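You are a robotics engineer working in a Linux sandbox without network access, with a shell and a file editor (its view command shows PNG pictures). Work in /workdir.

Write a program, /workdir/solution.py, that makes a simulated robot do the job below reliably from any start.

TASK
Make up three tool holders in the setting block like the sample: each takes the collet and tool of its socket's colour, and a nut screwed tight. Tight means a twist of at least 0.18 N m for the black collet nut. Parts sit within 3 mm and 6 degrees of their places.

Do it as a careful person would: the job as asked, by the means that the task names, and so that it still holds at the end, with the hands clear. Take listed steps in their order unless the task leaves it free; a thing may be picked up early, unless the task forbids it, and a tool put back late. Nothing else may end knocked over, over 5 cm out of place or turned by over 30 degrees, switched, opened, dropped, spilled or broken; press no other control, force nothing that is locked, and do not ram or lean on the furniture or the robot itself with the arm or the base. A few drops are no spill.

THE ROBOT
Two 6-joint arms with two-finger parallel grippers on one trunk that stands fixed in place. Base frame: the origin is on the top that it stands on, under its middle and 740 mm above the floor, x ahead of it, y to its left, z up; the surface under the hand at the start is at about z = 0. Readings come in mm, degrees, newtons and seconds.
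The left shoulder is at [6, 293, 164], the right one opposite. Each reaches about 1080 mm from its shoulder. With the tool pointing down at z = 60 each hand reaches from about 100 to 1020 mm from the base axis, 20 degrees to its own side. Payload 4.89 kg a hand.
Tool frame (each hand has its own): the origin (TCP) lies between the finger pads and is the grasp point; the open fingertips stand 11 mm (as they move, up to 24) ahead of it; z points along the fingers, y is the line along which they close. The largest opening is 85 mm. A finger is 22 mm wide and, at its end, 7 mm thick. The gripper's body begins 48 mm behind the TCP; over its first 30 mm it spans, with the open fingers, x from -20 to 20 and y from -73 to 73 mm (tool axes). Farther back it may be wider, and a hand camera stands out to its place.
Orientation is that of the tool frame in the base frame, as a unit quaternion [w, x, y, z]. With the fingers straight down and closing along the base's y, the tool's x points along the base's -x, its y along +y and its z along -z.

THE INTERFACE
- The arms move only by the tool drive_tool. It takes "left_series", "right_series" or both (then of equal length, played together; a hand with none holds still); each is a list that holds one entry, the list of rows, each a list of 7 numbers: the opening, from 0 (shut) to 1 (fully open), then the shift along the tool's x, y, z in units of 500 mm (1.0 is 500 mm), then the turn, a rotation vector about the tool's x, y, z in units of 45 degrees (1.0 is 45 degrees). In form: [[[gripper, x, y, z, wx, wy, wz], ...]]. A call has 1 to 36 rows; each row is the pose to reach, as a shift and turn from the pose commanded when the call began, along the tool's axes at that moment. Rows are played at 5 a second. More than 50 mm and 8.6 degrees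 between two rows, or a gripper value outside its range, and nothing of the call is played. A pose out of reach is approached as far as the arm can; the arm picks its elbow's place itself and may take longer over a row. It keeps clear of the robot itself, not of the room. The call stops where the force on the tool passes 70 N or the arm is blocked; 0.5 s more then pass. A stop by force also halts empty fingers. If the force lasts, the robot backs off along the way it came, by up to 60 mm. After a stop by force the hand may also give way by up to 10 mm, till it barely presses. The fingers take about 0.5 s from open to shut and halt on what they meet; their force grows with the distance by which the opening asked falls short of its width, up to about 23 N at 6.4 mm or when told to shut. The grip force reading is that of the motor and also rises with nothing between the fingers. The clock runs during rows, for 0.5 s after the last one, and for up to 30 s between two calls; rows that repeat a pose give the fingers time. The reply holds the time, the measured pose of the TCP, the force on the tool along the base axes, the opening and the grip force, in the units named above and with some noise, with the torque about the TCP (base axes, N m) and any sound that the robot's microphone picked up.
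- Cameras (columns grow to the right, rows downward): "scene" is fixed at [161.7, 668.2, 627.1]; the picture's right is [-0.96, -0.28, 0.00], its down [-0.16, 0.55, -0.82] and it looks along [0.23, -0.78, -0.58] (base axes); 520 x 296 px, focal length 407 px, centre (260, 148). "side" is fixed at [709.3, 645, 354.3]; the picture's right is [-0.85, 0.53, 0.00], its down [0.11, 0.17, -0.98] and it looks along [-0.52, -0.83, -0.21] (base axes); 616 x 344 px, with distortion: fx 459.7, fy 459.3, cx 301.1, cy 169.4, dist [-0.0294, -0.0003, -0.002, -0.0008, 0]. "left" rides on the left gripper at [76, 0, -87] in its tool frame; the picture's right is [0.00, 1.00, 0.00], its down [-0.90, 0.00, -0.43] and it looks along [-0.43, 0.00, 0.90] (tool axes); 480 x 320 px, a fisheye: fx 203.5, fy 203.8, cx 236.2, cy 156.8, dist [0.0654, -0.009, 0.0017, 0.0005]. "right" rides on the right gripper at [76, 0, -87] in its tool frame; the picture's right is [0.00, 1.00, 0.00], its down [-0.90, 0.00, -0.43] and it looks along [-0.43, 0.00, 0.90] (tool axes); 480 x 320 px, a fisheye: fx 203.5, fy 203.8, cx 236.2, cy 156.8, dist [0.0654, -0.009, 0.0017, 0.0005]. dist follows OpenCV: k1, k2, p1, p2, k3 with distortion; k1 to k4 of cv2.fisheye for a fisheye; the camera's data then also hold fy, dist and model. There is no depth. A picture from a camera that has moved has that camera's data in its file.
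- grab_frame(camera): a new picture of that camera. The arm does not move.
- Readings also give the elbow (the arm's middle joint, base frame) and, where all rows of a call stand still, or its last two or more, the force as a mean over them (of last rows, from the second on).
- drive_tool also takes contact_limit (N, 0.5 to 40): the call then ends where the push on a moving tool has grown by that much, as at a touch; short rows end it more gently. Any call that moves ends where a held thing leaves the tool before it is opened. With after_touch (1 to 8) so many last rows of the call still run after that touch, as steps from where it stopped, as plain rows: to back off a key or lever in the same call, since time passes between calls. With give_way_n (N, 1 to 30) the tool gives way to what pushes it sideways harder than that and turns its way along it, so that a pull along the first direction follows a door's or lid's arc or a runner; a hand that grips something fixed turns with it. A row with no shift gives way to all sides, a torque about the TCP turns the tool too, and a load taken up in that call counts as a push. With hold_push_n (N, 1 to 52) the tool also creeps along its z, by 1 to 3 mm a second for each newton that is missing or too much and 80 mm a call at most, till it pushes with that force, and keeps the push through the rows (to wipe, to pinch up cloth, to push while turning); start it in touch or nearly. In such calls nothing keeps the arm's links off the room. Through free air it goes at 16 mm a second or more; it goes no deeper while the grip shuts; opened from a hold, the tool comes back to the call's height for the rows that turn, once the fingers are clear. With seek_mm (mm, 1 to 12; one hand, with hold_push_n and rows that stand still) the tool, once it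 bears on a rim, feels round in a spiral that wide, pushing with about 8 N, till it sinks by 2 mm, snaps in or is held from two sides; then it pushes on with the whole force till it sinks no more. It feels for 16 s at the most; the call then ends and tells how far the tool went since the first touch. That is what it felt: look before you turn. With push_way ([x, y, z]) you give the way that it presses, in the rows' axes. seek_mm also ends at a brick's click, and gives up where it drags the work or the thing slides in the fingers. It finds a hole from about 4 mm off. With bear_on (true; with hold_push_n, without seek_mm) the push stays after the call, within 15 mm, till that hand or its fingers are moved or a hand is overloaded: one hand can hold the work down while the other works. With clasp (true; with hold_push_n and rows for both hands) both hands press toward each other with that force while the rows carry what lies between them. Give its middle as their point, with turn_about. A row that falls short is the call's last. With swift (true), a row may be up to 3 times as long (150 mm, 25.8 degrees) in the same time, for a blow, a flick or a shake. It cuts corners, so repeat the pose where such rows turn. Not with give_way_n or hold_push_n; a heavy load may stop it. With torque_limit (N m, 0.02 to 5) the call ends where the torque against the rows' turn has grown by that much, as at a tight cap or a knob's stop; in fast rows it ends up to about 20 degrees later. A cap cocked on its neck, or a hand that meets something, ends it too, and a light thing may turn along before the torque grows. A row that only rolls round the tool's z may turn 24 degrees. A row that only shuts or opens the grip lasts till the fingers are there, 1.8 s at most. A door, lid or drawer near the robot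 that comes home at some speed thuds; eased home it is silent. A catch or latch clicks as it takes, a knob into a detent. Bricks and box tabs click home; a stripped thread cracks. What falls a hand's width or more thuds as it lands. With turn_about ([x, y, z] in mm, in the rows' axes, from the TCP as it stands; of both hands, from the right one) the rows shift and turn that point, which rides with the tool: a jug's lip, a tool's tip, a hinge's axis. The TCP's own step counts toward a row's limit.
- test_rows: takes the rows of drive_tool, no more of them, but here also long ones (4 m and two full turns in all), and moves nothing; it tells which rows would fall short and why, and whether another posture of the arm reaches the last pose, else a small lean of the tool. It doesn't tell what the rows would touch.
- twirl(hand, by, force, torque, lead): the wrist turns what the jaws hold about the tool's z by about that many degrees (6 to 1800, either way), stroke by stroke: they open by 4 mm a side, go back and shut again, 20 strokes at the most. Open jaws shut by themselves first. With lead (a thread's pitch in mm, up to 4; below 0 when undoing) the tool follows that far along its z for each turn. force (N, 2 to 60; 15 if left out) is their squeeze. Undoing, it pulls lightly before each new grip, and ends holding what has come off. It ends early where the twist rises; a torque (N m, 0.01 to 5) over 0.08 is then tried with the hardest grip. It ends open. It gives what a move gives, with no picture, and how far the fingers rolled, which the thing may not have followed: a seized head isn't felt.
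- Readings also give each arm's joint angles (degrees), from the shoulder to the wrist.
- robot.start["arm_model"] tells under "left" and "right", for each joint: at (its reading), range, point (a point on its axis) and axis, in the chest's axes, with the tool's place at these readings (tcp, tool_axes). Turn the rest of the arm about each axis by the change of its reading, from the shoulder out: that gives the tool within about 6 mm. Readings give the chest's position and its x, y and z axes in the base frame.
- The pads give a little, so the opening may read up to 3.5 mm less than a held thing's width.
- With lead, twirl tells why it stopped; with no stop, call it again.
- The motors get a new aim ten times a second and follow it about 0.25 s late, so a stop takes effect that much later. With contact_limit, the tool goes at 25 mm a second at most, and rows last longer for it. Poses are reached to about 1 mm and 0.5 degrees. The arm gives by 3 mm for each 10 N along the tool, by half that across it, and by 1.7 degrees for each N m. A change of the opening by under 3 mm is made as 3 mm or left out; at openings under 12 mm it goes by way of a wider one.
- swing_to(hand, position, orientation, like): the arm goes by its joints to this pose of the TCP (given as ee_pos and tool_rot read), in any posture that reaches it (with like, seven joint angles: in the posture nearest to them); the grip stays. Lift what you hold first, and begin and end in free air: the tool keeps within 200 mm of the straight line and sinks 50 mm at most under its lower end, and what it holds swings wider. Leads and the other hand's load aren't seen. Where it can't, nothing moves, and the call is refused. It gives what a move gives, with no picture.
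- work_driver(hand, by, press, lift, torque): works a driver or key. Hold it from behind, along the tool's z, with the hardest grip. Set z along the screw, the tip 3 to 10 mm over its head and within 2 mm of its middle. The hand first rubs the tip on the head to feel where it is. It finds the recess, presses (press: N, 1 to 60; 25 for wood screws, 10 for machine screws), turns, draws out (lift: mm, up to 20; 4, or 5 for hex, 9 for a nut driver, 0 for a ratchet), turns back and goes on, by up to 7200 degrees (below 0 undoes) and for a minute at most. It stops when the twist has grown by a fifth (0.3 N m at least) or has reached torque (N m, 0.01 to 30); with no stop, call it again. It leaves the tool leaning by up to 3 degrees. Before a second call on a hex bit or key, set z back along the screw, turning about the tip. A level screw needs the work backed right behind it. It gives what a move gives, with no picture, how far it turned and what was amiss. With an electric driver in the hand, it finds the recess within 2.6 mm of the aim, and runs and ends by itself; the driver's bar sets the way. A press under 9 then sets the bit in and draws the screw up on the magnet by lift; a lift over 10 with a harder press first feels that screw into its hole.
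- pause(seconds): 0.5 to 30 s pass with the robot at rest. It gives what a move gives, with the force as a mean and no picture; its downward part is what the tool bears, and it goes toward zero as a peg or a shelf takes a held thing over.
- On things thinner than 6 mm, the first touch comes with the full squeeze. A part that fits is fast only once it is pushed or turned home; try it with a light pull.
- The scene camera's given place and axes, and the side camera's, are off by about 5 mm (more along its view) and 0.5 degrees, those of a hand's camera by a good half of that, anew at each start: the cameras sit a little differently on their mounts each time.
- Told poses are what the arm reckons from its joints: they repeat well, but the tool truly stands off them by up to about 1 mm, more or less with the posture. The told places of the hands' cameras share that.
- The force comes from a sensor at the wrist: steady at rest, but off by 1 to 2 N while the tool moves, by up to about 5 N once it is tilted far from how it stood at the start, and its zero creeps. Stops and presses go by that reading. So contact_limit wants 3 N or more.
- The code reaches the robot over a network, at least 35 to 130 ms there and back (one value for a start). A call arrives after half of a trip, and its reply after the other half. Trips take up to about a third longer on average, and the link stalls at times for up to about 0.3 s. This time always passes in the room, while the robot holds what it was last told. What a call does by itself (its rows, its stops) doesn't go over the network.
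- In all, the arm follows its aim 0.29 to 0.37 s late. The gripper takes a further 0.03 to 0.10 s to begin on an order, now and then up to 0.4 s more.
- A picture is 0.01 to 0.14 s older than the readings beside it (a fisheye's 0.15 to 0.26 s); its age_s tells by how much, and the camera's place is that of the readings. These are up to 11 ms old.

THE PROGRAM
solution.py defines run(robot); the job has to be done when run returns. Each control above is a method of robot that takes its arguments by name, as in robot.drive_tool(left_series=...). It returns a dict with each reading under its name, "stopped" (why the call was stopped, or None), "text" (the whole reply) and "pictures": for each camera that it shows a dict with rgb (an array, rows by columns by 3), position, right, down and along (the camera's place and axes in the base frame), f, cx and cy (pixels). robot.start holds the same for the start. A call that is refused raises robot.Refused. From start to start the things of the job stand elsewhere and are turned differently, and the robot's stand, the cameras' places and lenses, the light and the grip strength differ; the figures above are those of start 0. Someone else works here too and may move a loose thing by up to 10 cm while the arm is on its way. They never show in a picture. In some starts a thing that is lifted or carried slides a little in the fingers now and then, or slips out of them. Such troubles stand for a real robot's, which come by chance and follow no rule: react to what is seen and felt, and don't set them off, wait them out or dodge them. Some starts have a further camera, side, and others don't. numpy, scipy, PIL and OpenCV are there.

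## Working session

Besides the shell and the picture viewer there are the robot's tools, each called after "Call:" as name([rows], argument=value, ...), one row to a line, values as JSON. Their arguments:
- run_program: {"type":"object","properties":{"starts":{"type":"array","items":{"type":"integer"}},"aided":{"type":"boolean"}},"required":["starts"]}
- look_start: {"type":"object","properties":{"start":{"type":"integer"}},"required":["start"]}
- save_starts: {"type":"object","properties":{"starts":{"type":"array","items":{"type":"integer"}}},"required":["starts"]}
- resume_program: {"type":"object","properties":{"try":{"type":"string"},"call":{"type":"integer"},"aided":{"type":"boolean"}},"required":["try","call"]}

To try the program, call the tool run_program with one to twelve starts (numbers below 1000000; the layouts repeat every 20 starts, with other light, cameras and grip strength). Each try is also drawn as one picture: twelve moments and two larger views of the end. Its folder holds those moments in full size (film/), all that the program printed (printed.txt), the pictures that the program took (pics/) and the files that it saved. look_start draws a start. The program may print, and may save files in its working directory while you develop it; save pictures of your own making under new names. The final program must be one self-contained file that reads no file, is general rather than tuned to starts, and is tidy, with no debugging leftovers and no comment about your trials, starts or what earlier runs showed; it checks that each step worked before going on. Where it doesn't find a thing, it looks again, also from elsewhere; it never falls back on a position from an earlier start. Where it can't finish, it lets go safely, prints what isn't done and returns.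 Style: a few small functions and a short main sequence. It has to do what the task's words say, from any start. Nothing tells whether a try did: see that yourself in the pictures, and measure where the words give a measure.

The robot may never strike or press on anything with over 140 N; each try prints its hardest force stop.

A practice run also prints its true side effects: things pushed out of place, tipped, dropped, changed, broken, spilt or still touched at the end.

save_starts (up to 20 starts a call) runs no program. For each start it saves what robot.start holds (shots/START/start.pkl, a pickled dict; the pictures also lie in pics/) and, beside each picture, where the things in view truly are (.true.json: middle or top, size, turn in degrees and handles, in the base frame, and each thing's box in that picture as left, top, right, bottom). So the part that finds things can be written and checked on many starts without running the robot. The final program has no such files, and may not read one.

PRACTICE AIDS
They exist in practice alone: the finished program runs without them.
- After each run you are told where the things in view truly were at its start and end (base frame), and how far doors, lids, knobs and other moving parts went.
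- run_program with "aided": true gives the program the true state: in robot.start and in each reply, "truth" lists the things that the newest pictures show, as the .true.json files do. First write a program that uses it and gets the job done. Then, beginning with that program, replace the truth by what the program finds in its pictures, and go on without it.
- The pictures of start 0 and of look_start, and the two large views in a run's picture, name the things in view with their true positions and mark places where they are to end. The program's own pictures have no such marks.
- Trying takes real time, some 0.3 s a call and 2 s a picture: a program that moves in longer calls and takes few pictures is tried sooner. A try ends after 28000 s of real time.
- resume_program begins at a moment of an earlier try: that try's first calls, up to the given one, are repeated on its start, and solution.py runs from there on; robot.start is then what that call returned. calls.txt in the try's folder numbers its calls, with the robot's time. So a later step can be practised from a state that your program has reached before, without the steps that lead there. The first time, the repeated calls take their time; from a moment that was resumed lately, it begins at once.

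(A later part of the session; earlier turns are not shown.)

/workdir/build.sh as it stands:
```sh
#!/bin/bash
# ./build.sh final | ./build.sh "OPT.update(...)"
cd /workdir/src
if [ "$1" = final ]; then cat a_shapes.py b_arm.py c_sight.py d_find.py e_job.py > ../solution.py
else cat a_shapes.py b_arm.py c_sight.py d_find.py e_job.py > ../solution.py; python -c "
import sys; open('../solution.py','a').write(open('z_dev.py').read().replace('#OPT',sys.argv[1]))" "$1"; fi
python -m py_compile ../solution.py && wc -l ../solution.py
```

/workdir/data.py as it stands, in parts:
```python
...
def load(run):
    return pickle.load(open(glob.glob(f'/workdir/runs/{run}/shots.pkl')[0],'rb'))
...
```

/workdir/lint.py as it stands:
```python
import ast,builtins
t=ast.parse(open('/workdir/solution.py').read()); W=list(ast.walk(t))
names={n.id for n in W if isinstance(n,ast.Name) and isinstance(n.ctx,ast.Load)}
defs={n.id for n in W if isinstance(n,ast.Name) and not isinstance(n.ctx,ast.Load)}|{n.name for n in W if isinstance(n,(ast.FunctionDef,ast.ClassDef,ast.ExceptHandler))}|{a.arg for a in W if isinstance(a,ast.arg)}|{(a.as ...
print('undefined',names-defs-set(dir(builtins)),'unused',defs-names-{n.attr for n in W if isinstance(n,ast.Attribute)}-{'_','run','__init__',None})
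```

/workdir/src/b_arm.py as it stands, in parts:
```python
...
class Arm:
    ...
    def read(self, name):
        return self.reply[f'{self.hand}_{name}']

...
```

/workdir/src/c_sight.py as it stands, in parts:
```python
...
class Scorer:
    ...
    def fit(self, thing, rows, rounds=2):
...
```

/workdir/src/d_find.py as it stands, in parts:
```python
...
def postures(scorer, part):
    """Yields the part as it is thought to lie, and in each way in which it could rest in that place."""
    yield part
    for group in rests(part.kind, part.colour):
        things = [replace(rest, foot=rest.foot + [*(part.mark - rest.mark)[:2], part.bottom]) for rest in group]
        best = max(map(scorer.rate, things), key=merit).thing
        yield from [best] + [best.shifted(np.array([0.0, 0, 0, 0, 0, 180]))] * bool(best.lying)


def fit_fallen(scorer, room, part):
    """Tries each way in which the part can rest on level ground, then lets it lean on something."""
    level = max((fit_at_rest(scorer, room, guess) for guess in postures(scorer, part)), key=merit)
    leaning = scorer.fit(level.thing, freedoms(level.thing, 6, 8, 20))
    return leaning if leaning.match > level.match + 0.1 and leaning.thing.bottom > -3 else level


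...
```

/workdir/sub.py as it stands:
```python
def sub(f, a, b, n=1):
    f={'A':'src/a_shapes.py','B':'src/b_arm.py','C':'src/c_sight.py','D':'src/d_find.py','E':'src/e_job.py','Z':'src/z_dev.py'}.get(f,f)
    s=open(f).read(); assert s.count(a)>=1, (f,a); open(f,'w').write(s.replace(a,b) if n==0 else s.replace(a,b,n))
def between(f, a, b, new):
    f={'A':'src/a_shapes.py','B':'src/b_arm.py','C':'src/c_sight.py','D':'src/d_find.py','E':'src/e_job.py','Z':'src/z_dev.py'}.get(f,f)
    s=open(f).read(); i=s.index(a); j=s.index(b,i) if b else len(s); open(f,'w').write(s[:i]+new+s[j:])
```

```bash
cd /workdir; cat > q36.py <<'E'
import pickle,numpy as np
from collections import Counter
D=pickle.load(open('/tmp/post0.pkl','rb'))+pickle.load(open('/tmp/post1.pkl','rb'))
print(len(D),Counter((d[2],int(round(d[3]/45))) for d in D))
M={'now':lambda l,g,a:g*(.8 if l>45 else 1),'gain':lambda l,g,a:g,'g*m':lambda l,g,a:g*abs(g)/(a+10)*(.8 if l>45 else 1),'g*m1':lambda l,g,a:g*abs(g)/(a+10),'g-.1a':lambda l,g,a:(g-.1*a)*(.8 if l>45 else 1),'g-.1a .9':lambda l,g,a:(g-.1*a)*(.9 if l>45 else 1),'g-.2a':lambda l,g,a:(g-.2*a)*(.8 if l>45 else 1)}
for n,m in M.items():
    bad=[];margins=[]
    for run,i,k,lean,F in D:
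        good=[m(*f[:3]) for f in F if f[3]<15]; wrong=[m(*f[:3]) for f in F if f[3]>35]
        if not good: bad.append((run[-3:],i,k,round(lean),'nogood')); continue
        r=max(wrong)/max(good); margins.append(r)
        if r>0.95 or r<0: bad.append((run[-3:],i,k,round(lean),round(float(r),2)))
    print(n,np.percentile(margins,[50,90]).round(2),bad)
E
python q36.py
```

```text
173 Counter({('holder', 2): 35, ('collet', 2): 30, ('nut', 4): 29, ('holder', 1): 26, ('nut', 0): 22, ('collet', 0): 15, ('nut', 2): 12, ('holder', 0): 2, ('holder', 4): 1, ('nut', 3): 1})
now [0.48 0.81] [('240', 16, 'holder', 67, 'nogood'), ('240', 22, 'holder', 90, 'nogood'), ('246', 37, 'holder', 90, 'nogood'), ('246', 68, 'holder', 90, 'nogood'), ('246', 73, 'holder', 67, 'nogood'), ('249', 30, 'collet', 83, 'nogood'), ('249', 37, 'collet', 83, 'nogood'), ('249', 47, 'collet', 0, -0.01), ('249', 47, 'collet', 0, -0.15), ('249', 52, 'collet', 83, 'nogood'), ('252', 14, 'holder', 90, 'nogood'), ('255', 20, 'holder', 67, 'nogood'), ('258', 28, 'holder', 90, 'nogood'), ('258', 33, 'holder', 67, 'nogood'), ('258', 33, 'collet', 83, 'nogood'), ('280', 14, 'holder', 90, 'nogood'), ('280', 25, 'holder', 90, 'nogood'), ('280', 36, 'holder', 90, 'nogood'), ('280', 36, 'collet', 0, -0.07), ('280', 44, 'holder', 67, 'nogood'), ('280', 49, 'holder', 67, 'nogood'), ('280', 68, 'collet', 83, 'nogood'), ('280', 108, 'nut', 92, 'nogood'), ('286', 13, 'holder', 67, 'nogood'), ('286', 21, 'holder', 90, 'nogood'), ('286', 29, 'holder', 180, 0.98), ('289', 19, 'holder', 67, 'nogood'), ('289', 19, 'holder', 90, 'nogood'), ('289', 19, 'collet', 0, -0.01), ('289', 24, 'holder', 67, 'nogood'), ('289', 31, 'holder', 73, 'nogood'), ('289', 53, 'collet', 83, 'nogood'), ('292', 13, 'holder', 90, 'nogood'), ('292', 22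, 'holder', 90, 'nogood'), ('292', 33, 'holder', 90, 'nogood'), ('292', 38, 'holder', 67, 'nogood'), ('292', 60, 'holder', 67, 'nogood'), ('292', 68, 'holder', 67, 'nogood'), ('292', 82, 'collet', 0, -0.06), ('292', 82, 'collet', 83, 'nogood'), ('292', 93, 'collet', 83, 'nogood'), ('295', 25, 'collet', 83, 'nogood'), ('295', 33, 'collet', 83, 'nogood'), ('295', 41, 'collet', 83, 'nogood'), ('295', 82, 'nut', 92, 'nogood'), ('295', 110, 'nut', 90, 'nogood'), ('298', 13, 'collet', 83, 'nogood'), ('298', 21, 'holder', 67, 'nogood'), ('298', 24, 'holder', 90, 'nogood'), ('298', 43, 'holder', 90, 'nogood'), ('298', 68, 'collet', 83, 'nogood'), ('242', 13, 'holder', 90, 'nogood'), ('242', 21, 'holder', 67, 'nogood'), ('242', 43, 'holder', 90, 'nogood'), ('242', 65, 'collet', 83, 'nogood'), ('242', 77, 'collet', 83, 'nogood'), ('251', 13, 'holder', 67, 'nogood'), ('251', 13, 'collet', 0, -0.15), ('251', 21, 'holder', 90, 'nogood'), ('251', 29, 'holder', 67, 'nogood'), ('251', 36, 'holder', 67, 'nogood'), ('251', 48, 'holder', 90, 'nogood'), ('251', 57, 'collet', 83, 'nogood'), ('251', 63, 'collet', 83, 'nogood'), ('251', 70, 'collet', 83, 'nogood'), ('251', 88, 'collet', 83, 'nogood'), ('251', 96, 'collet', 83, 'nogood'), ('253', 25, 'collet', 84, 'nogood'), ('253', 32, 'collet', 83, 'nogood'), ('253', 54, 'nut', 92, 'nogood'), ('253', 67, 'nut', 90, 'nogood'), ('253', 77, 'nut', 90, 'nogood'), ('256', 20, 'holder', 67, 'nogood'), ('256', 26, 'collet', 83, 'nogood'), ('256', 44, 'collet', 83, 'nogood'), ('259', 20, 'holder', 67, 'nogood'), ('259', 25, 'holder', 67, 'nogood'), ('259', 37, 'collet', 0, -0.02), ('259', 37, 'collet', 0, -0.12), ('259', 42, 'collet', 0, -0.14), ('259', 50, 'collet', 83, 'nogood'), ('259', 90, 'nut', 92, 'nogood'), ('259', 131, 'nut', 90, 'nogood'),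 ('287', 13, 'holder', 90, 'nogood'), ('287', 27, 'holder', 73, 'nogood'), ('287', 38, 'holder', 90, 'nogood'), ('287', 43, 'holder', 90, 'nogood'), ('287', 51, 'holder', 90, 'nogood'), ('287', 59, 'holder', 90, 'nogood'), ('287', 67, 'holder', 90, 'nogood'), ('287', 75, 'holder', 90, 'nogood'), ('287', 83, 'holder', 90, 'nogood'), ('287', 91, 'holder', 90, 'nogood'), ('291', 13, 'holder', 67, 'nogood'), ('291', 13, 'collet', 0, -0.13), ('291', 29, 'holder', 67, 'nogood'), ('291', 54, 'holder', 67, 'nogood'), ('291', 83, 'collet', 83, 'nogood'), ('291', 170, 'nut', 92, 'nogood'), ('293', 22, 'holder', 67, 'nogood'), ('293', 27, 'holder', 90, 'nogood'), ('293', 30, 'collet', 83, 'nogood'), ('293', 78, 'nut', 92, 'nogood'), ('296', 32, 'holder', 90, 'nogood'), ('296', 40, 'holder', 67, 'nogood'), ('296', 49, 'collet', 83, 'nogood'), ('296', 54, 'collet', 83, 'nogood'), ('296', 62, 'collet', 83, 'nogood'), ('296', 82, 'nut', 150, 'nogood'), ('296', 134, 'nut', 90, 'nogood'), ('296', 169, 'nut', 92, 'nogood'), ('299', 22, 'holder', 90, 'nogood'), ('299', 27, 'holder', 90, 'nogood'), ('299', 35, 'holder', 90, 'nogood')]
gain [0.61 0.81] [('240', 16, 'holder', 67, 'nogood'), ('240', 22, 'holder', 90, 'nogood'), ('246', 37, 'holder', 90, 'nogood'), ('246', 68, 'holder', 90, 'nogood'), ('246', 73, 'holder', 67, 'nogood'), ('249', 30, 'collet', 83, 'nogood'), ('249', 37, 'collet', 83, 'nogood'), ('249', 47, 'collet', 0, -0.02), ('249', 47, 'collet', 0, -0.19), ('249', 52, 'collet', 83, 'nogood'), ('252', 14, 'holder', 90, 'nogood'), ('255', 20, 'holder', 67, 'nogood'), ('258', 28, 'holder', 90, 'nogood'), ('258', 33, 'holder', 67, 'nogood'), ('258', 33, 'collet', 83, 'nogood'), ('280', 14, 'holder', 90, 'nogood'), ('280', 25, 'holder', 90, 'nogood'), ('280', 36, 'holder', 90, 'nogood'),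 ('280', 36, 'collet', 0, -0.09), ('280', 44, 'holder', 67, 'nogood'), ('280', 49, 'holder', 67, 'nogood'), ('280', 68, 'collet', 83, 'nogood'), ('280', 108, 'nut', 92, 'nogood'), ('286', 13, 'holder', 67, 'nogood'), ('286', 21, 'holder', 90, 'nogood'), ('289', 19, 'holder', 67, 'nogood'), ('289', 19, 'holder', 90, 'nogood'), ('289', 19, 'collet', 0, -0.02), ('289', 24, 'holder', 67, 'nogood'), ('289', 31, 'holder', 73, 'nogood'), ('289', 53, 'collet', 83, 'nogood'), ('292', 13, 'holder', 90, 'nogood'), ('292', 22, 'holder', 90, 'nogood'), ('292', 33, 'holder', 90, 'nogood'), ('292', 38, 'holder', 67, 'nogood'), ('292', 60, 'holder', 67, 'nogood'), ('292', 68, 'holder', 67, 'nogood'), ('292', 82, 'collet', 0, -0.07), ('292', 82, 'collet', 83, 'nogood'), ('292', 93, 'collet', 83, 'nogood'), ('295', 25, 'collet', 83, 'nogood'), ('295', 33, 'collet', 83, 'nogood'), ('295', 41, 'collet', 83, 'nogood'), ('295', 82, 'nut', 92, 'nogood'), ('295', 110, 'nut', 90, 'nogood'), ('298', 13, 'collet', 83, 'nogood'), ('298', 21, 'holder', 67, 'nogood'), ('298', 24, 'holder', 90, 'nogood'), ('298', 43, 'holder', 90, 'nogood'), ('298', 68, 'collet', 83, 'nogood'), ('242', 13, 'holder', 90, 'nogood'), ('242', 21, 'holder', 67, 'nogood'), ('242', 43, 'holder', 90, 'nogood'), ('242', 65, 'collet', 83, 'nogood'), ('242', 77, 'collet', 83, 'nogood'), ('251', 13, 'holder', 67, 'nogood'), ('251', 13, 'collet', 0, -0.19), ('251', 21, 'holder', 90, 'nogood'), ('251', 29, 'holder', 67, 'nogood'), ('251', 36, 'holder', 67, 'nogood'), ('251', 48, 'holder', 90, 'nogood'), ('251', 57, 'collet', 83, 'nogood'), ('251', 63, 'collet', 83, 'nogood'), ('251', 70, 'collet', 83, 'nogood'), ('251', 88, 'collet', 83, 'nogood'), ('251', 96, 'collet', 83, 'nogood'), ('253', 25, 'collet', 84, 'nogood'), ('253', 32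, 'collet', 83, 'nogood'), ('253', 54, 'nut', 92, 'nogood'), ('253', 67, 'nut', 90, 'nogood'), ('253', 77, 'nut', 90, 'nogood'), ('256', 20, 'holder', 67, 'nogood'), ('256', 26, 'collet', 83, 'nogood'), ('256', 44, 'collet', 83, 'nogood'), ('259', 20, 'holder', 67, 'nogood'), ('259', 25, 'holder', 67, 'nogood'), ('259', 37, 'collet', 0, -0.03), ('259', 37, 'collet', 0, -0.15), ('259', 42, 'collet', 0, -0.18), ('259', 50, 'collet', 83, 'nogood'), ('259', 90, 'nut', 92, 'nogood'), ('259', 131, 'nut', 90, 'nogood'), ('287', 13, 'holder', 90, 'nogood'), ('287', 27, 'holder', 73, 'nogood'), ('287', 38, 'holder', 90, 'nogood'), ('287', 43, 'holder', 90, 'nogood'), ('287', 51, 'holder', 90, 'nogood'), ('287', 59, 'holder', 90, 'nogood'), ('287', 67, 'holder', 90, 'nogood'), ('287', 75, 'holder', 90, 'nogood'), ('287', 83, 'holder', 90, 'nogood'), ('287', 91, 'holder', 90, 'nogood'), ('291', 13, 'holder', 67, 'nogood'), ('291', 13, 'collet', 0, -0.16), ('291', 29, 'holder', 67, 'nogood'), ('291', 54, 'holder', 67, 'nogood'), ('291', 83, 'collet', 83, 'nogood'), ('291', 170, 'nut', 92, 'nogood'), ('293', 22, 'holder', 67, 'nogood'), ('293', 27, 'holder', 90, 'nogood'), ('293', 30, 'collet', 83, 'nogood'), ('293', 78, 'nut', 92, 'nogood'), ('296', 32, 'holder', 90, 'nogood'), ('296', 40, 'holder', 67, 'nogood'), ('296', 49, 'collet', 83, 'nogood'), ('296', 54, 'collet', 83, 'nogood'), ('296', 62, 'collet', 83, 'nogood'), ('296', 82, 'nut', 150, 'nogood'), ('296', 134, 'nut', 90, 'nogood'), ('296', 169, 'nut', 92, 'nogood'), ('299', 22, 'holder', 90, 'nogood'), ('299', 27, 'holder', 90, 'nogood'), ('299', 35, 'holder', 90, 'nogood')]
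g*m [0.31 0.75] [('240', 16, 'holder', 67, 'nogood'), ('240', 22, 'holder', 90, 'nogood'), ('246', 37, 'holder', 90, 'nogood'), ('246', 68, 'holder', 90, 'nogood'), ('246', 73, 'holder', 67, 'nogood'), ('249', 30, 'collet', 83, 'nogood'), ('249', 37, 'collet', 83, 'nogood'), ('249', 47, 'collet', 0, -0.0), ('249', 47, 'collet', 0, -0.04), ('249', 52, 'collet', 83, 'nogood'), ('252', 14, 'holder', 90, 'nogood'), ('255', 20, 'holder', 67, 'nogood'), ('258', 28, 'holder', 90, 'nogood'), ('258', 33, 'holder', 67, 'nogood'), ('258', 33, 'collet', 83, 'nogood'), ('280', 14, 'holder', 90, 'nogood'), ('280', 25, 'holder', 90, 'nogood'), ('280', 36, 'holder', 90, 'nogood'), ('280', 36, 'collet', 0, -0.01), ('280', 44, 'holder', 67, 'nogood'), ('280', 49, 'holder', 67, 'nogood'), ('280', 68, 'collet', 83, 'nogood'), ('280', 108, 'nut', 92, 'nogood'), ('286', 13, 'holder', 67, 'nogood'), ('286', 21, 'holder', 90, 'nogood'), ('289', 19, 'holder', 67, 'nogood'), ('289', 19, 'holder', 90, 'nogood'), ('289', 19, 'collet', 0, -0.0), ('289', 24, 'holder', 67, 'nogood'), ('289', 31, 'holder', 73, 'nogood'), ('289', 53, 'collet', 83, 'nogood'), ('292', 13, 'holder', 90, 'nogood'), ('292', 22, 'holder', 90, 'nogood'), ('292', 33, 'holder', 90, 'nogood'), ('292', 38, 'holder', 67, 'nogood'), ('292', 60, 'holder', 67, 'nogood'), ('292', 68, 'holder', 67, 'nogood'), ('292', 82, 'collet', 0, -0.0), ('292', 82, 'collet', 83, 'nogood'), ('292', 93, 'collet', 83, 'nogood'), ('295', 25, 'collet', 83, 'nogood'), ('295', 33, 'collet', 83, 'nogood'), ('295', 41, 'collet', 83, 'nogood'), ('295', 82, 'nut', 92, 'nogood'), ('295', 110, 'nut', 90, 'nogood'), ('298', 13, 'collet', 83, 'nogood'), ('298', 21, 'holder', 67, 'nogood'), ('298', 24, 'holder', 90, 'nogood'), ('298', 43, 'holder', 90, 'nogood'), ('298',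 68, 'collet', 83, 'nogood'), ('242', 13, 'holder', 90, 'nogood'), ('242', 21, 'holder', 67, 'nogood'), ('242', 43, 'holder', 90, 'nogood'), ('242', 65, 'collet', 83, 'nogood'), ('242', 77, 'collet', 83, 'nogood'), ('251', 13, 'holder', 67, 'nogood'), ('251', 13, 'collet', 0, -0.03), ('251', 21, 'holder', 90, 'nogood'), ('251', 29, 'holder', 67, 'nogood'), ('251', 36, 'holder', 67, 'nogood'), ('251', 48, 'holder', 90, 'nogood'), ('251', 57, 'collet', 83, 'nogood'), ('251', 63, 'collet', 83, 'nogood'), ('251', 70, 'collet', 83, 'nogood'), ('251', 88, 'collet', 83, 'nogood'), ('251', 96, 'collet', 83, 'nogood'), ('253', 25, 'collet', 84, 'nogood'), ('253', 32, 'collet', 83, 'nogood'), ('253', 54, 'nut', 92, 'nogood'), ('253', 67, 'nut', 90, 'nogood'), ('253', 77, 'nut', 90, 'nogood'), ('256', 20, 'holder', 67, 'nogood'), ('256', 26, 'collet', 83, 'nogood'), ('256', 44, 'collet', 83, 'nogood'), ('259', 20, 'holder', 67, 'nogood'), ('259', 25, 'holder', 67, 'nogood'), ('259', 37, 'collet', 0, -0.0), ('259', 37, 'collet', 0, -0.02), ('259', 42, 'collet', 0, -0.03), ('259', 50, 'collet', 83, 'nogood'), ('259', 90, 'nut', 92, 'nogood'), ('259', 131, 'nut', 90, 'nogood'), ('287', 13, 'holder', 90, 'nogood'), ('287', 27, 'holder', 73, 'nogood'), ('287', 38, 'holder', 90, 'nogood'), ('287', 43, 'holder', 90, 'nogood'), ('287', 51, 'holder', 90, 'nogood'), ('287', 59, 'holder', 90, 'nogood'), ('287', 67, 'holder', 90, 'nogood'), ('287', 75, 'holder', 90, 'nogood'), ('287', 83, 'holder', 90, 'nogood'), ('287', 91, 'holder', 90, 'nogood'), ('291', 13, 'holder', 67, 'nogood'), ('291', 13, 'collet', 0, -0.03), ('291', 29, 'holder', 67, 'nogood'), ('291', 54, 'holder', 67, 'nogood'), ('291', 83, 'collet', 83, 'nogood'), ('291', 170, 'nut', 92, 'nogood'), ('293', 22, 'holder', 67, 'nogood'),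 ('293', 27, 'holder', 90, 'nogood'), ('293', 30, 'collet', 83, 'nogood'), ('293', 78, 'nut', 92, 'nogood'), ('296', 32, 'holder', 90, 'nogood'), ('296', 40, 'holder', 67, 'nogood'), ('296', 49, 'collet', 83, 'nogood'), ('296', 54, 'collet', 83, 'nogood'), ('296', 62, 'collet', 83, 'nogood'), ('296', 82, 'nut', 150, 'nogood'), ('296', 134, 'nut', 90, 'nogood'), ('296', 169, 'nut', 92, 'nogood'), ('299', 22, 'holder', 90, 'nogood'), ('299', 27, 'holder', 90, 'nogood'), ('299', 35, 'holder', 90, 'nogood')]
g*m1 [0.38 0.75] [('240', 16, 'holder', 67, 'nogood'), ('240', 22, 'holder', 90, 'nogood'), ('246', 37, 'holder', 90, 'nogood'), ('246', 68, 'holder', 90, 'nogood'), ('246', 73, 'holder', 67, 'nogood'), ('249', 30, 'collet', 83, 'nogood'), ('249', 37, 'collet', 83, 'nogood'), ('249', 47, 'collet', 0, -0.0), ('249', 47, 'collet', 0, -0.04), ('249', 52, 'collet', 83, 'nogood'), ('252', 14, 'holder', 90, 'nogood'), ('255', 20, 'holder', 67, 'nogood'), ('258', 28, 'holder', 90, 'nogood'), ('258', 33, 'holder', 67, 'nogood'), ('258', 33, 'collet', 83, 'nogood'), ('280', 14, 'holder', 90, 'nogood'), ('280', 25, 'holder', 90, 'nogood'), ('280', 36, 'holder', 90, 'nogood'), ('280', 36, 'collet', 0, -0.01), ('280', 44, 'holder', 67, 'nogood'), ('280', 49, 'holder', 67, 'nogood'), ('280', 68, 'collet', 83, 'nogood'), ('280', 108, 'nut', 92, 'nogood'), ('286', 13, 'holder', 67, 'nogood'), ('286', 21, 'holder', 90, 'nogood'), ('289', 19, 'holder', 67, 'nogood'), ('289', 19, 'holder', 90, 'nogood'), ('289', 19, 'collet', 0, -0.0), ('289', 24, 'holder', 67, 'nogood'), ('289', 31, 'holder', 73, 'nogood'), ('289', 53, 'collet', 83, 'nogood'), ('292', 13, 'holder', 90, 'nogood'), ('292', 22, 'holder', 90, 'nogood'), ('292', 33, 'holder', 90, 'nogood'), ('292', 38, 'holder', 67, 'nogood'),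 ('292', 60, 'holder', 67, 'nogood'), ('292', 68, 'holder', 67, 'nogood'), ('292', 82, 'collet', 0, -0.01), ('292', 82, 'collet', 83, 'nogood'), ('292', 93, 'collet', 83, 'nogood'), ('295', 25, 'collet', 83, 'nogood'), ('295', 33, 'collet', 83, 'nogood'), ('295', 41, 'collet', 83, 'nogood'), ('295', 82, 'nut', 92, 'nogood'), ('295', 110, 'nut', 90, 'nogood'), ('298', 13, 'collet', 83, 'nogood'), ('298', 21, 'holder', 67, 'nogood'), ('298', 24, 'holder', 90, 'nogood'), ('298', 43, 'holder', 90, 'nogood'), ('298', 68, 'collet', 83, 'nogood'), ('242', 13, 'holder', 90, 'nogood'), ('242', 21, 'holder', 67, 'nogood'), ('242', 43, 'holder', 90, 'nogood'), ('242', 65, 'collet', 83, 'nogood'), ('242', 77, 'collet', 83, 'nogood'), ('251', 13, 'holder', 67, 'nogood'), ('251', 13, 'collet', 0, -0.04), ('251', 21, 'holder', 90, 'nogood'), ('251', 29, 'holder', 67, 'nogood'), ('251', 36, 'holder', 67, 'nogood'), ('251', 48, 'holder', 90, 'nogood'), ('251', 57, 'collet', 83, 'nogood'), ('251', 63, 'collet', 83, 'nogood'), ('251', 70, 'collet', 83, 'nogood'), ('251', 88, 'collet', 83, 'nogood'), ('251', 96, 'collet', 83, 'nogood'), ('253', 25, 'collet', 84, 'nogood'), ('253', 32, 'collet', 83, 'nogood'), ('253', 54, 'nut', 92, 'nogood'), ('253', 67, 'nut', 90, 'nogood'), ('253', 77, 'nut', 90, 'nogood'), ('256', 20, 'holder', 67, 'nogood'), ('256', 26, 'collet', 83, 'nogood'), ('256', 44, 'collet', 83, 'nogood'), ('259', 20, 'holder', 67, 'nogood'), ('259', 25, 'holder', 67, 'nogood'), ('259', 37, 'collet', 0, -0.0), ('259', 37, 'collet', 0, -0.03), ('259', 42, 'collet', 0, -0.04), ('259', 50, 'collet', 83, 'nogood'), ('259', 90, 'nut', 92, 'nogood'), ('259', 131, 'nut', 90, 'nogood'), ('287', 13, 'holder', 90, 'nogood'), ('287', 27, 'holder', 73, 'nogood'), ('287', 38, 'holder', 90, 'nogood'),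 ('287', 43, 'holder', 90, 'nogood'), ('287', 51, 'holder', 90, 'nogood'), ('287', 59, 'holder', 90, 'nogood'), ('287', 67, 'holder', 90, 'nogood'), ('287', 75, 'holder', 90, 'nogood'), ('287', 83, 'holder', 90, 'nogood'), ('287', 91, 'holder', 90, 'nogood'), ('291', 13, 'holder', 67, 'nogood'), ('291', 13, 'collet', 0, -0.03), ('291', 29, 'holder', 67, 'nogood'), ('291', 54, 'holder', 67, 'nogood'), ('291', 83, 'collet', 83, 'nogood'), ('291', 170, 'nut', 92, 'nogood'), ('293', 22, 'holder', 67, 'nogood'), ('293', 27, 'holder', 90, 'nogood'), ('293', 30, 'collet', 83, 'nogood'), ('293', 78, 'nut', 92, 'nogood'), ('296', 32, 'holder', 90, 'nogood'), ('296', 40, 'holder', 67, 'nogood'), ('296', 49, 'collet', 83, 'nogood'), ('296', 54, 'collet', 83, 'nogood'), ('296', 62, 'collet', 83, 'nogood'), ('296', 82, 'nut', 150, 'nogood'), ('296', 134, 'nut', 90, 'nogood'), ('296', 169, 'nut', 92, 'nogood'), ('299', 22, 'holder', 90, 'nogood'), ('299', 27, 'holder', 90, 'nogood'), ('299', 35, 'holder', 90, 'nogood')]
g-.1a [0.43 0.79] [('240', 16, 'holder', 67, 'nogood'), ('240', 22, 'holder', 90, 'nogood'), ('246', 37, 'holder', 90, 'nogood'), ('246', 68, 'holder', 90, 'nogood'), ('246', 73, 'holder', 67, 'nogood'), ('249', 30, 'collet', 83, 'nogood'), ('249', 37, 'collet', 83, 'nogood'), ('249', 47, 'collet', 0, -0.2), ('249', 47, 'collet', 0, -0.34), ('249', 52, 'collet', 83, 'nogood'), ('252', 14, 'holder', 90, 'nogood'), ('255', 20, 'holder', 67, 'nogood'), ('258', 28, 'holder', 90, 'nogood'), ('258', 33, 'holder', 67, 'nogood'), ('258', 33, 'collet', 83, 'nogood'), ('280', 14, 'holder', 90, 'nogood'), ('280', 25, 'holder', 90, 'nogood'), ('280', 36, 'holder', 90, 'nogood'), ('280', 36, 'collet', 0, -0.25), ('280', 44, 'holder', 67, 'nogood'), ('280', 49, 'holder', 67, 'nogood'),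 ('280', 63, 'collet', 0, -0.17), ('280', 68, 'collet', 83, 'nogood'), ('280', 108, 'nut', 92, 'nogood'), ('286', 13, 'holder', 67, 'nogood'), ('286', 21, 'holder', 90, 'nogood'), ('289', 19, 'holder', 67, 'nogood'), ('289', 19, 'holder', 90, 'nogood'), ('289', 19, 'collet', 0, -0.17), ('289', 24, 'holder', 67, 'nogood'), ('289', 31, 'holder', 73, 'nogood'), ('289', 53, 'collet', 0, -0.19), ('289', 53, 'collet', 83, 'nogood'), ('292', 13, 'holder', 90, 'nogood'), ('292', 22, 'holder', 90, 'nogood'), ('292', 33, 'holder', 90, 'nogood'), ('292', 38, 'holder', 67, 'nogood'), ('292', 60, 'holder', 67, 'nogood'), ('292', 68, 'holder', 67, 'nogood'), ('292', 82, 'collet', 0, -0.22), ('292', 82, 'collet', 83, 'nogood'), ('292', 93, 'collet', 83, 'nogood'), ('295', 25, 'collet', 83, 'nogood'), ('295', 33, 'collet', 83, 'nogood'), ('295', 36, 'collet', 0, -0.18), ('295', 41, 'collet', 83, 'nogood'), ('295', 82, 'nut', 92, 'nogood'), ('295', 110, 'nut', 90, 'nogood'), ('298', 13, 'collet', 83, 'nogood'), ('298', 21, 'holder', 67, 'nogood'), ('298', 24, 'holder', 90, 'nogood'), ('298', 43, 'holder', 90, 'nogood'), ('298', 68, 'collet', 83, 'nogood'), ('242', 13, 'holder', 90, 'nogood'), ('242', 21, 'holder', 67, 'nogood'), ('242', 43, 'holder', 90, 'nogood'), ('242', 65, 'collet', 83, 'nogood'), ('242', 77, 'collet', 83, 'nogood'), ('251', 13, 'holder', 67, 'nogood'), ('251', 13, 'collet', 0, -0.3), ('251', 21, 'holder', 90, 'nogood'), ('251', 29, 'holder', 67, 'nogood'), ('251', 36, 'holder', 67, 'nogood'), ('251', 48, 'holder', 90, 'nogood'), ('251', 57, 'collet', 83, 'nogood'), ('251', 63, 'collet', 83, 'nogood'), ('251', 70, 'collet', 83, 'nogood'), ('251', 80, 'collet', 0, -0.2), ('251', 88, 'collet', 83, 'nogood'), ('251', 96, 'collet', 83, 'nogood'), ('253', 25, 'collet', 84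, 'nogood'), ('253', 32, 'collet', 83, 'nogood'), ('253', 54, 'nut', 92, 'nogood'), ('253', 67, 'nut', 90, 'nogood'), ('253', 77, 'nut', 90, 'nogood'), ('256', 20, 'holder', 67, 'nogood'), ('256', 26, 'collet', 83, 'nogood'), ('256', 44, 'collet', 83, 'nogood'), ('256', 72, 'collet', 0, -0.13), ('259', 20, 'holder', 67, 'nogood'), ('259', 25, 'holder', 67, 'nogood'), ('259', 37, 'collet', 0, -0.24), ('259', 37, 'collet', 0, -0.33), ('259', 42, 'collet', 0, -0.36), ('259', 50, 'collet', 83, 'nogood'), ('259', 90, 'nut', 92, 'nogood'), ('259', 131, 'nut', 90, 'nogood'), ('287', 13, 'holder', 90, 'nogood'), ('287', 27, 'holder', 73, 'nogood'), ('287', 38, 'holder', 90, 'nogood'), ('287', 43, 'holder', 90, 'nogood'), ('287', 51, 'holder', 90, 'nogood'), ('287', 59, 'holder', 90, 'nogood'), ('287', 67, 'holder', 90, 'nogood'), ('287', 75, 'holder', 90, 'nogood'), ('287', 83, 'holder', 90, 'nogood'), ('287', 91, 'holder', 90, 'nogood'), ('291', 13, 'holder', 67, 'nogood'), ('291', 13, 'collet', 0, -0.29), ('291', 29, 'holder', 67, 'nogood'), ('291', 54, 'holder', 67, 'nogood'), ('291', 83, 'collet', 83, 'nogood'), ('291', 170, 'nut', 92, 'nogood'), ('293', 22, 'holder', 67, 'nogood'), ('293', 27, 'holder', 90, 'nogood'), ('293', 30, 'collet', 83, 'nogood'), ('293', 78, 'nut', 92, 'nogood'), ('296', 32, 'holder', 90, 'nogood'), ('296', 40, 'holder', 67, 'nogood'), ('296', 49, 'collet', 83, 'nogood'), ('296', 54, 'collet', 83, 'nogood'), ('296', 62, 'collet', 83, 'nogood'), ('296', 82, 'nut', 150, 'nogood'), ('296', 134, 'nut', 90, 'nogood'), ('296', 169, 'nut', 92, 'nogood'), ('299', 22, 'holder', 90, 'nogood'), ('299', 27, 'holder', 90, 'nogood'), ('299', 35, 'holder', 90, 'nogood')]
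g-.1a .9 [0.48 0.79] [('240', 16, 'holder', 67, 'nogood'), ('240', 22, 'holder', 90, 'nogood'), ('246', 37, 'holder', 90, 'nogood'), ('246', 68, 'holder', 90, 'nogood'), ('246', 73, 'holder', 67, 'nogood'), ('249', 30, 'collet', 83, 'nogood'), ('249', 37, 'collet', 83, 'nogood'), ('249', 47, 'collet', 0, -0.22), ('249', 47, 'collet', 0, -0.39), ('249', 52, 'collet', 83, 'nogood'), ('252', 14, 'holder', 90, 'nogood'), ('255', 20, 'holder', 67, 'nogood'), ('258', 28, 'holder', 90, 'nogood'), ('258', 33, 'holder', 67, 'nogood'), ('258', 33, 'collet', 83, 'nogood'), ('280', 14, 'holder', 90, 'nogood'), ('280', 25, 'holder', 90, 'nogood'), ('280', 36, 'holder', 90, 'nogood'), ('280', 36, 'collet', 0, -0.28), ('280', 44, 'holder', 67, 'nogood'), ('280', 49, 'holder', 67, 'nogood'), ('280', 63, 'collet', 0, -0.19), ('280', 68, 'collet', 83, 'nogood'), ('280', 108, 'nut', 92, 'nogood'), ('286', 13, 'holder', 67, 'nogood'), ('286', 21, 'holder', 90, 'nogood'), ('289', 19, 'holder', 67, 'nogood'), ('289', 19, 'holder', 90, 'nogood'), ('289', 19, 'collet', 0, -0.19), ('289', 24, 'holder', 67, 'nogood'), ('289', 31, 'holder', 73, 'nogood'), ('289', 53, 'collet', 0, -0.21), ('289', 53, 'collet', 83, 'nogood'), ('292', 13, 'holder', 90, 'nogood'), ('292', 22, 'holder', 90, 'nogood'), ('292', 33, 'holder', 90, 'nogood'), ('292', 38, 'holder', 67, 'nogood'), ('292', 60, 'holder', 67, 'nogood'), ('292', 68, 'holder', 67, 'nogood'), ('292', 82, 'collet', 0, -0.24), ('292', 82, 'collet', 83, 'nogood'), ('292', 93, 'collet', 83, 'nogood'), ('295', 25, 'collet', 83, 'nogood'), ('295', 33, 'collet', 83, 'nogood'), ('295', 36, 'collet', 0, -0.21), ('295', 41, 'collet', 83, 'nogood'), ('295', 82, 'nut', 92, 'nogood'), ('295', 110, 'nut', 90, 'nogood'), ('298', 13, 'collet', 83, 'nogood'), ('298',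 21, 'holder', 67, 'nogood'), ('298', 24, 'holder', 90, 'nogood'), ('298', 43, 'holder', 90, 'nogood'), ('298', 68, 'collet', 83, 'nogood'), ('242', 13, 'holder', 90, 'nogood'), ('242', 21, 'holder', 67, 'nogood'), ('242', 43, 'holder', 90, 'nogood'), ('242', 65, 'collet', 83, 'nogood'), ('242', 77, 'collet', 83, 'nogood'), ('251', 13, 'holder', 67, 'nogood'), ('251', 13, 'collet', 0, -0.34), ('251', 21, 'holder', 90, 'nogood'), ('251', 29, 'holder', 67, 'nogood'), ('251', 36, 'holder', 67, 'nogood'), ('251', 48, 'holder', 90, 'nogood'), ('251', 57, 'collet', 83, 'nogood'), ('251', 63, 'collet', 83, 'nogood'), ('251', 70, 'collet', 83, 'nogood'), ('251', 80, 'collet', 0, -0.23), ('251', 88, 'collet', 83, 'nogood'), ('251', 96, 'collet', 83, 'nogood'), ('253', 25, 'collet', 84, 'nogood'), ('253', 32, 'collet', 83, 'nogood'), ('253', 54, 'nut', 92, 'nogood'), ('253', 67, 'nut', 90, 'nogood'), ('253', 77, 'nut', 90, 'nogood'), ('256', 20, 'holder', 67, 'nogood'), ('256', 26, 'collet', 83, 'nogood'), ('256', 44, 'collet', 83, 'nogood'), ('256', 72, 'collet', 0, -0.15), ('259', 20, 'holder', 67, 'nogood'), ('259', 25, 'holder', 67, 'nogood'), ('259', 37, 'collet', 0, -0.27), ('259', 37, 'collet', 0, -0.37), ('259', 42, 'collet', 0, -0.4), ('259', 50, 'collet', 83, 'nogood'), ('259', 90, 'nut', 92, 'nogood'), ('259', 131, 'nut', 90, 'nogood'), ('287', 13, 'holder', 90, 'nogood'), ('287', 27, 'holder', 73, 'nogood'), ('287', 38, 'holder', 90, 'nogood'), ('287', 43, 'holder', 90, 'nogood'), ('287', 51, 'holder', 90, 'nogood'), ('287', 59, 'holder', 90, 'nogood'), ('287', 67, 'holder', 90, 'nogood'), ('287', 75, 'holder', 90, 'nogood'), ('287', 83, 'holder', 90, 'nogood'), ('287', 91, 'holder', 90, 'nogood'), ('291', 13, 'holder', 67, 'nogood'), ('291', 13, 'collet', 0, -0.32), ('291',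 29, 'holder', 67, 'nogood'), ('291', 54, 'holder', 67, 'nogood'), ('291', 83, 'collet', 83, 'nogood'), ('291', 170, 'nut', 92, 'nogood'), ('293', 22, 'holder', 67, 'nogood'), ('293', 27, 'holder', 90, 'nogood'), ('293', 30, 'collet', 83, 'nogood'), ('293', 78, 'nut', 92, 'nogood'), ('296', 32, 'holder', 90, 'nogood'), ('296', 40, 'holder', 67, 'nogood'), ('296', 49, 'collet', 83, 'nogood'), ('296', 54, 'collet', 83, 'nogood'), ('296', 62, 'collet', 83, 'nogood'), ('296', 82, 'nut', 150, 'nogood'), ('296', 134, 'nut', 90, 'nogood'), ('296', 169, 'nut', 92, 'nogood'), ('299', 22, 'holder', 90, 'nogood'), ('299', 27, 'holder', 90, 'nogood'), ('299', 35, 'holder', 90, 'nogood')]
g-.2a [0.35 0.76] [('240', 16, 'holder', 67, 'nogood'), ('240', 22, 'holder', 90, 'nogood'), ('246', 25, 'holder', 0, -0.04), ('246', 37, 'holder', 90, 'nogood'), ('246', 68, 'holder', 90, 'nogood'), ('246', 73, 'holder', 67, 'nogood'), ('249', 30, 'collet', 83, 'nogood'), ('249', 37, 'collet', 83, 'nogood'), ('249', 47, 'collet', 0, -0.53), ('249', 47, 'collet', 0, -0.66), ('249', 52, 'collet', 83, 'nogood'), ('252', 14, 'holder', 90, 'nogood'), ('255', 20, 'holder', 67, 'nogood'), ('258', 28, 'holder', 90, 'nogood'), ('258', 33, 'holder', 67, 'nogood'), ('258', 33, 'collet', 83, 'nogood'), ('280', 14, 'holder', 90, 'nogood'), ('280', 25, 'holder', 90, 'nogood'), ('280', 36, 'holder', 90, 'nogood'), ('280', 36, 'collet', 0, -0.54), ('280', 44, 'holder', 67, 'nogood'), ('280', 49, 'holder', 67, 'nogood'), ('280', 63, 'collet', 0, -0.59), ('280', 68, 'collet', 83, 'nogood'), ('280', 108, 'nut', 92, 'nogood'), ('286', 13, 'holder', 67, 'nogood'), ('286', 21, 'holder', 90, 'nogood'), ('289', 19, 'holder', 67, 'nogood'), ('289', 19, 'holder', 90, 'nogood'), ('289', 19, 'collet', 0, -0.42), ('289', 24, 'holder',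 67, 'nogood'), ('289', 31, 'holder', 73, 'nogood'), ('289', 53, 'collet', 0, -0.55), ('289', 53, 'collet', 83, 'nogood'), ('292', 13, 'holder', 90, 'nogood'), ('292', 22, 'holder', 90, 'nogood'), ('292', 33, 'holder', 90, 'nogood'), ('292', 38, 'holder', 67, 'nogood'), ('292', 60, 'holder', 67, 'nogood'), ('292', 68, 'holder', 67, 'nogood'), ('292', 82, 'collet', 0, -0.48), ('292', 82, 'collet', 83, 'nogood'), ('292', 93, 'collet', 83, 'nogood'), ('295', 25, 'collet', 83, 'nogood'), ('295', 33, 'collet', 83, 'nogood'), ('295', 36, 'collet', 0, -0.65), ('295', 41, 'collet', 83, 'nogood'), ('295', 82, 'nut', 92, 'nogood'), ('295', 110, 'nut', 90, 'nogood'), ('298', 13, 'collet', 83, 'nogood'), ('298', 21, 'holder', 67, 'nogood'), ('298', 24, 'holder', 90, 'nogood'), ('298', 43, 'holder', 90, 'nogood'), ('298', 68, 'collet', 83, 'nogood'), ('242', 13, 'holder', 90, 'nogood'), ('242', 21, 'holder', 67, 'nogood'), ('242', 43, 'holder', 90, 'nogood'), ('242', 65, 'collet', 83, 'nogood'), ('242', 77, 'collet', 83, 'nogood'), ('251', 13, 'holder', 67, 'nogood'), ('251', 13, 'collet', 0, -0.53), ('251', 21, 'holder', 90, 'nogood'), ('251', 29, 'holder', 67, 'nogood'), ('251', 36, 'holder', 67, 'nogood'), ('251', 48, 'holder', 90, 'nogood'), ('251', 57, 'collet', 83, 'nogood'), ('251', 63, 'collet', 83, 'nogood'), ('251', 70, 'collet', 83, 'nogood'), ('251', 80, 'collet', 0, -0.47), ('251', 88, 'collet', 83, 'nogood'), ('251', 96, 'collet', 83, 'nogood'), ('253', 25, 'collet', 84, 'nogood'), ('253', 32, 'collet', 83, 'nogood'), ('253', 54, 'nut', 92, 'nogood'), ('253', 67, 'nut', 90, 'nogood'), ('253', 77, 'nut', 90, 'nogood'), ('256', 20, 'holder', 67, 'nogood'), ('256', 26, 'collet', 83, 'nogood'), ('256', 44, 'collet', 83, 'nogood'), ('256', 72, 'collet', 0, -0.37), ('259', 20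, 'holder', 67, 'nogood'), ('259', 25, 'holder', 67, 'nogood'), ('259', 37, 'collet', 0, -0.67), ('259', 37, 'collet', 0, -0.68), ('259', 42, 'collet', 0, -0.72), ('259', 50, 'collet', 83, 'nogood'), ('259', 90, 'nut', 92, 'nogood'), ('259', 131, 'nut', 90, 'nogood'), ('287', 13, 'holder', 90, 'nogood'), ('287', 27, 'holder', 73, 'nogood'), ('287', 38, 'holder', 90, 'nogood'), ('287', 43, 'holder', 90, 'nogood'), ('287', 51, 'holder', 90, 'nogood'), ('287', 59, 'holder', 90, 'nogood'), ('287', 67, 'holder', 90, 'nogood'), ('287', 75, 'holder', 90, 'nogood'), ('287', 83, 'holder', 90, 'nogood'), ('287', 91, 'holder', 90, 'nogood'), ('291', 13, 'holder', 67, 'nogood'), ('291', 13, 'collet', 0, -0.53), ('291', 29, 'holder', 67, 'nogood'), ('291', 54, 'holder', 67, 'nogood'), ('291', 83, 'collet', 83, 'nogood'), ('291', 170, 'nut', 92, 'nogood'), ('293', 22, 'holder', 67, 'nogood'), ('293', 27, 'holder', 90, 'nogood'), ('293', 30, 'collet', 83, 'nogood'), ('293', 78, 'nut', 92, 'nogood'), ('296', 32, 'holder', 90, 'nogood'), ('296', 40, 'holder', 67, 'nogood'), ('296', 49, 'collet', 83, 'nogood'), ('296', 54, 'collet', 83, 'nogood'), ('296', 62, 'collet', 83, 'nogood'), ('296', 82, 'nut', 150, 'nogood'), ('296', 134, 'nut', 90, 'nogood'), ('296', 169, 'nut', 92, 'nogood'), ('299', 22, 'holder', 90, 'nogood'), ('299', 27, 'holder', 90, 'nogood'), ('299', 35, 'holder', 90, 'nogood')]
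```

```bash
cd /workdir; cat > q36.py <<'E'
import pickle,numpy as np
D=pickle.load(open('/tmp/post0.pkl','rb'))+pickle.load(open('/tmp/post1.pkl','rb'))
M={'now':lambda l,g,a:g*(.8 if l>45 else 1),'g*m':lambda l,g,a:g*abs(g)/(a+10)*(.8 if l>45 else 1),'g*m1':lambda l,g,a:g*abs(g)/(a+10),'g-.1a':lambda l,g,a:(g-.1*a)*(.8 if l>45 else 1)}
for n,m in M.items():
    R=[]
    for run,i,k,lean,F in D:
        good=[m(*f[:3]) for f in F if abs(f[0]-lean)<26]; wrong=[m(*f[:3]) for f in F if abs(f[0]-lean)>45]
        if good and max(good)>0: R.append((round(float(max(wrong)/max(good)),2),run[-3:],i,k,round(lean)))
    print(n,len(R),sorted(R)[-6:])
E
python q36.py
```

```text
now 172 [(0.83, '295', 87, 'nut', 180), (0.84, '295', 66, 'nut', 180), (0.86, '295', 74, 'nut', 180), (0.87, '293', 70, 'nut', 180), (0.92, '292', 114, 'nut', 180), (0.98, '286', 29, 'holder', 180)]
g*m 172 [(0.76, '295', 87, 'nut', 180), (0.76, '299', 113, 'nut', 180), (0.77, '292', 130, 'nut', 180), (0.79, '292', 114, 'nut', 180), (0.79, '295', 66, 'nut', 180), (0.82, '295', 74, 'nut', 180)]
g*m1 172 [(0.76, '295', 87, 'nut', 180), (0.76, '299', 113, 'nut', 180), (0.77, '292', 130, 'nut', 180), (0.79, '292', 114, 'nut', 180), (0.79, '295', 66, 'nut', 180), (0.82, '295', 74, 'nut', 180)]
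g-.1a 172 [(0.8, '292', 130, 'nut', 180), (0.8, '293', 70, 'nut', 180), (0.81, '295', 87, 'nut', 180), (0.83, '295', 66, 'nut', 180), (0.84, '292', 114, 'nut', 180), (0.85, '295', 74, 'nut', 180)]
```

```bash
cd /workdir; cat > /tmp/ed.py <<'E'
exec(open('sub.py').read())
sub('D', "best = max(map(scorer.rate, things), key=merit).thing", "best = max(map(scorer.rate, things), key=lambda fit: fit.gain).thing")
sub('D', "for guess in postures(scorer, part)), key=merit)", "for guess in postures(scorer, part)), key=lambda fit: fit.gain * abs(fit.match))")
E
python /tmp/ed.py; ./build.sh "OPT.update(twirl=False, drop=1.0, kinds=('holder',), held=True, tilt=(0,10))"; python lint.py | tail -5
```

```text
1346 ../solution.py
undefined set() unused {'__getattr__'}
```

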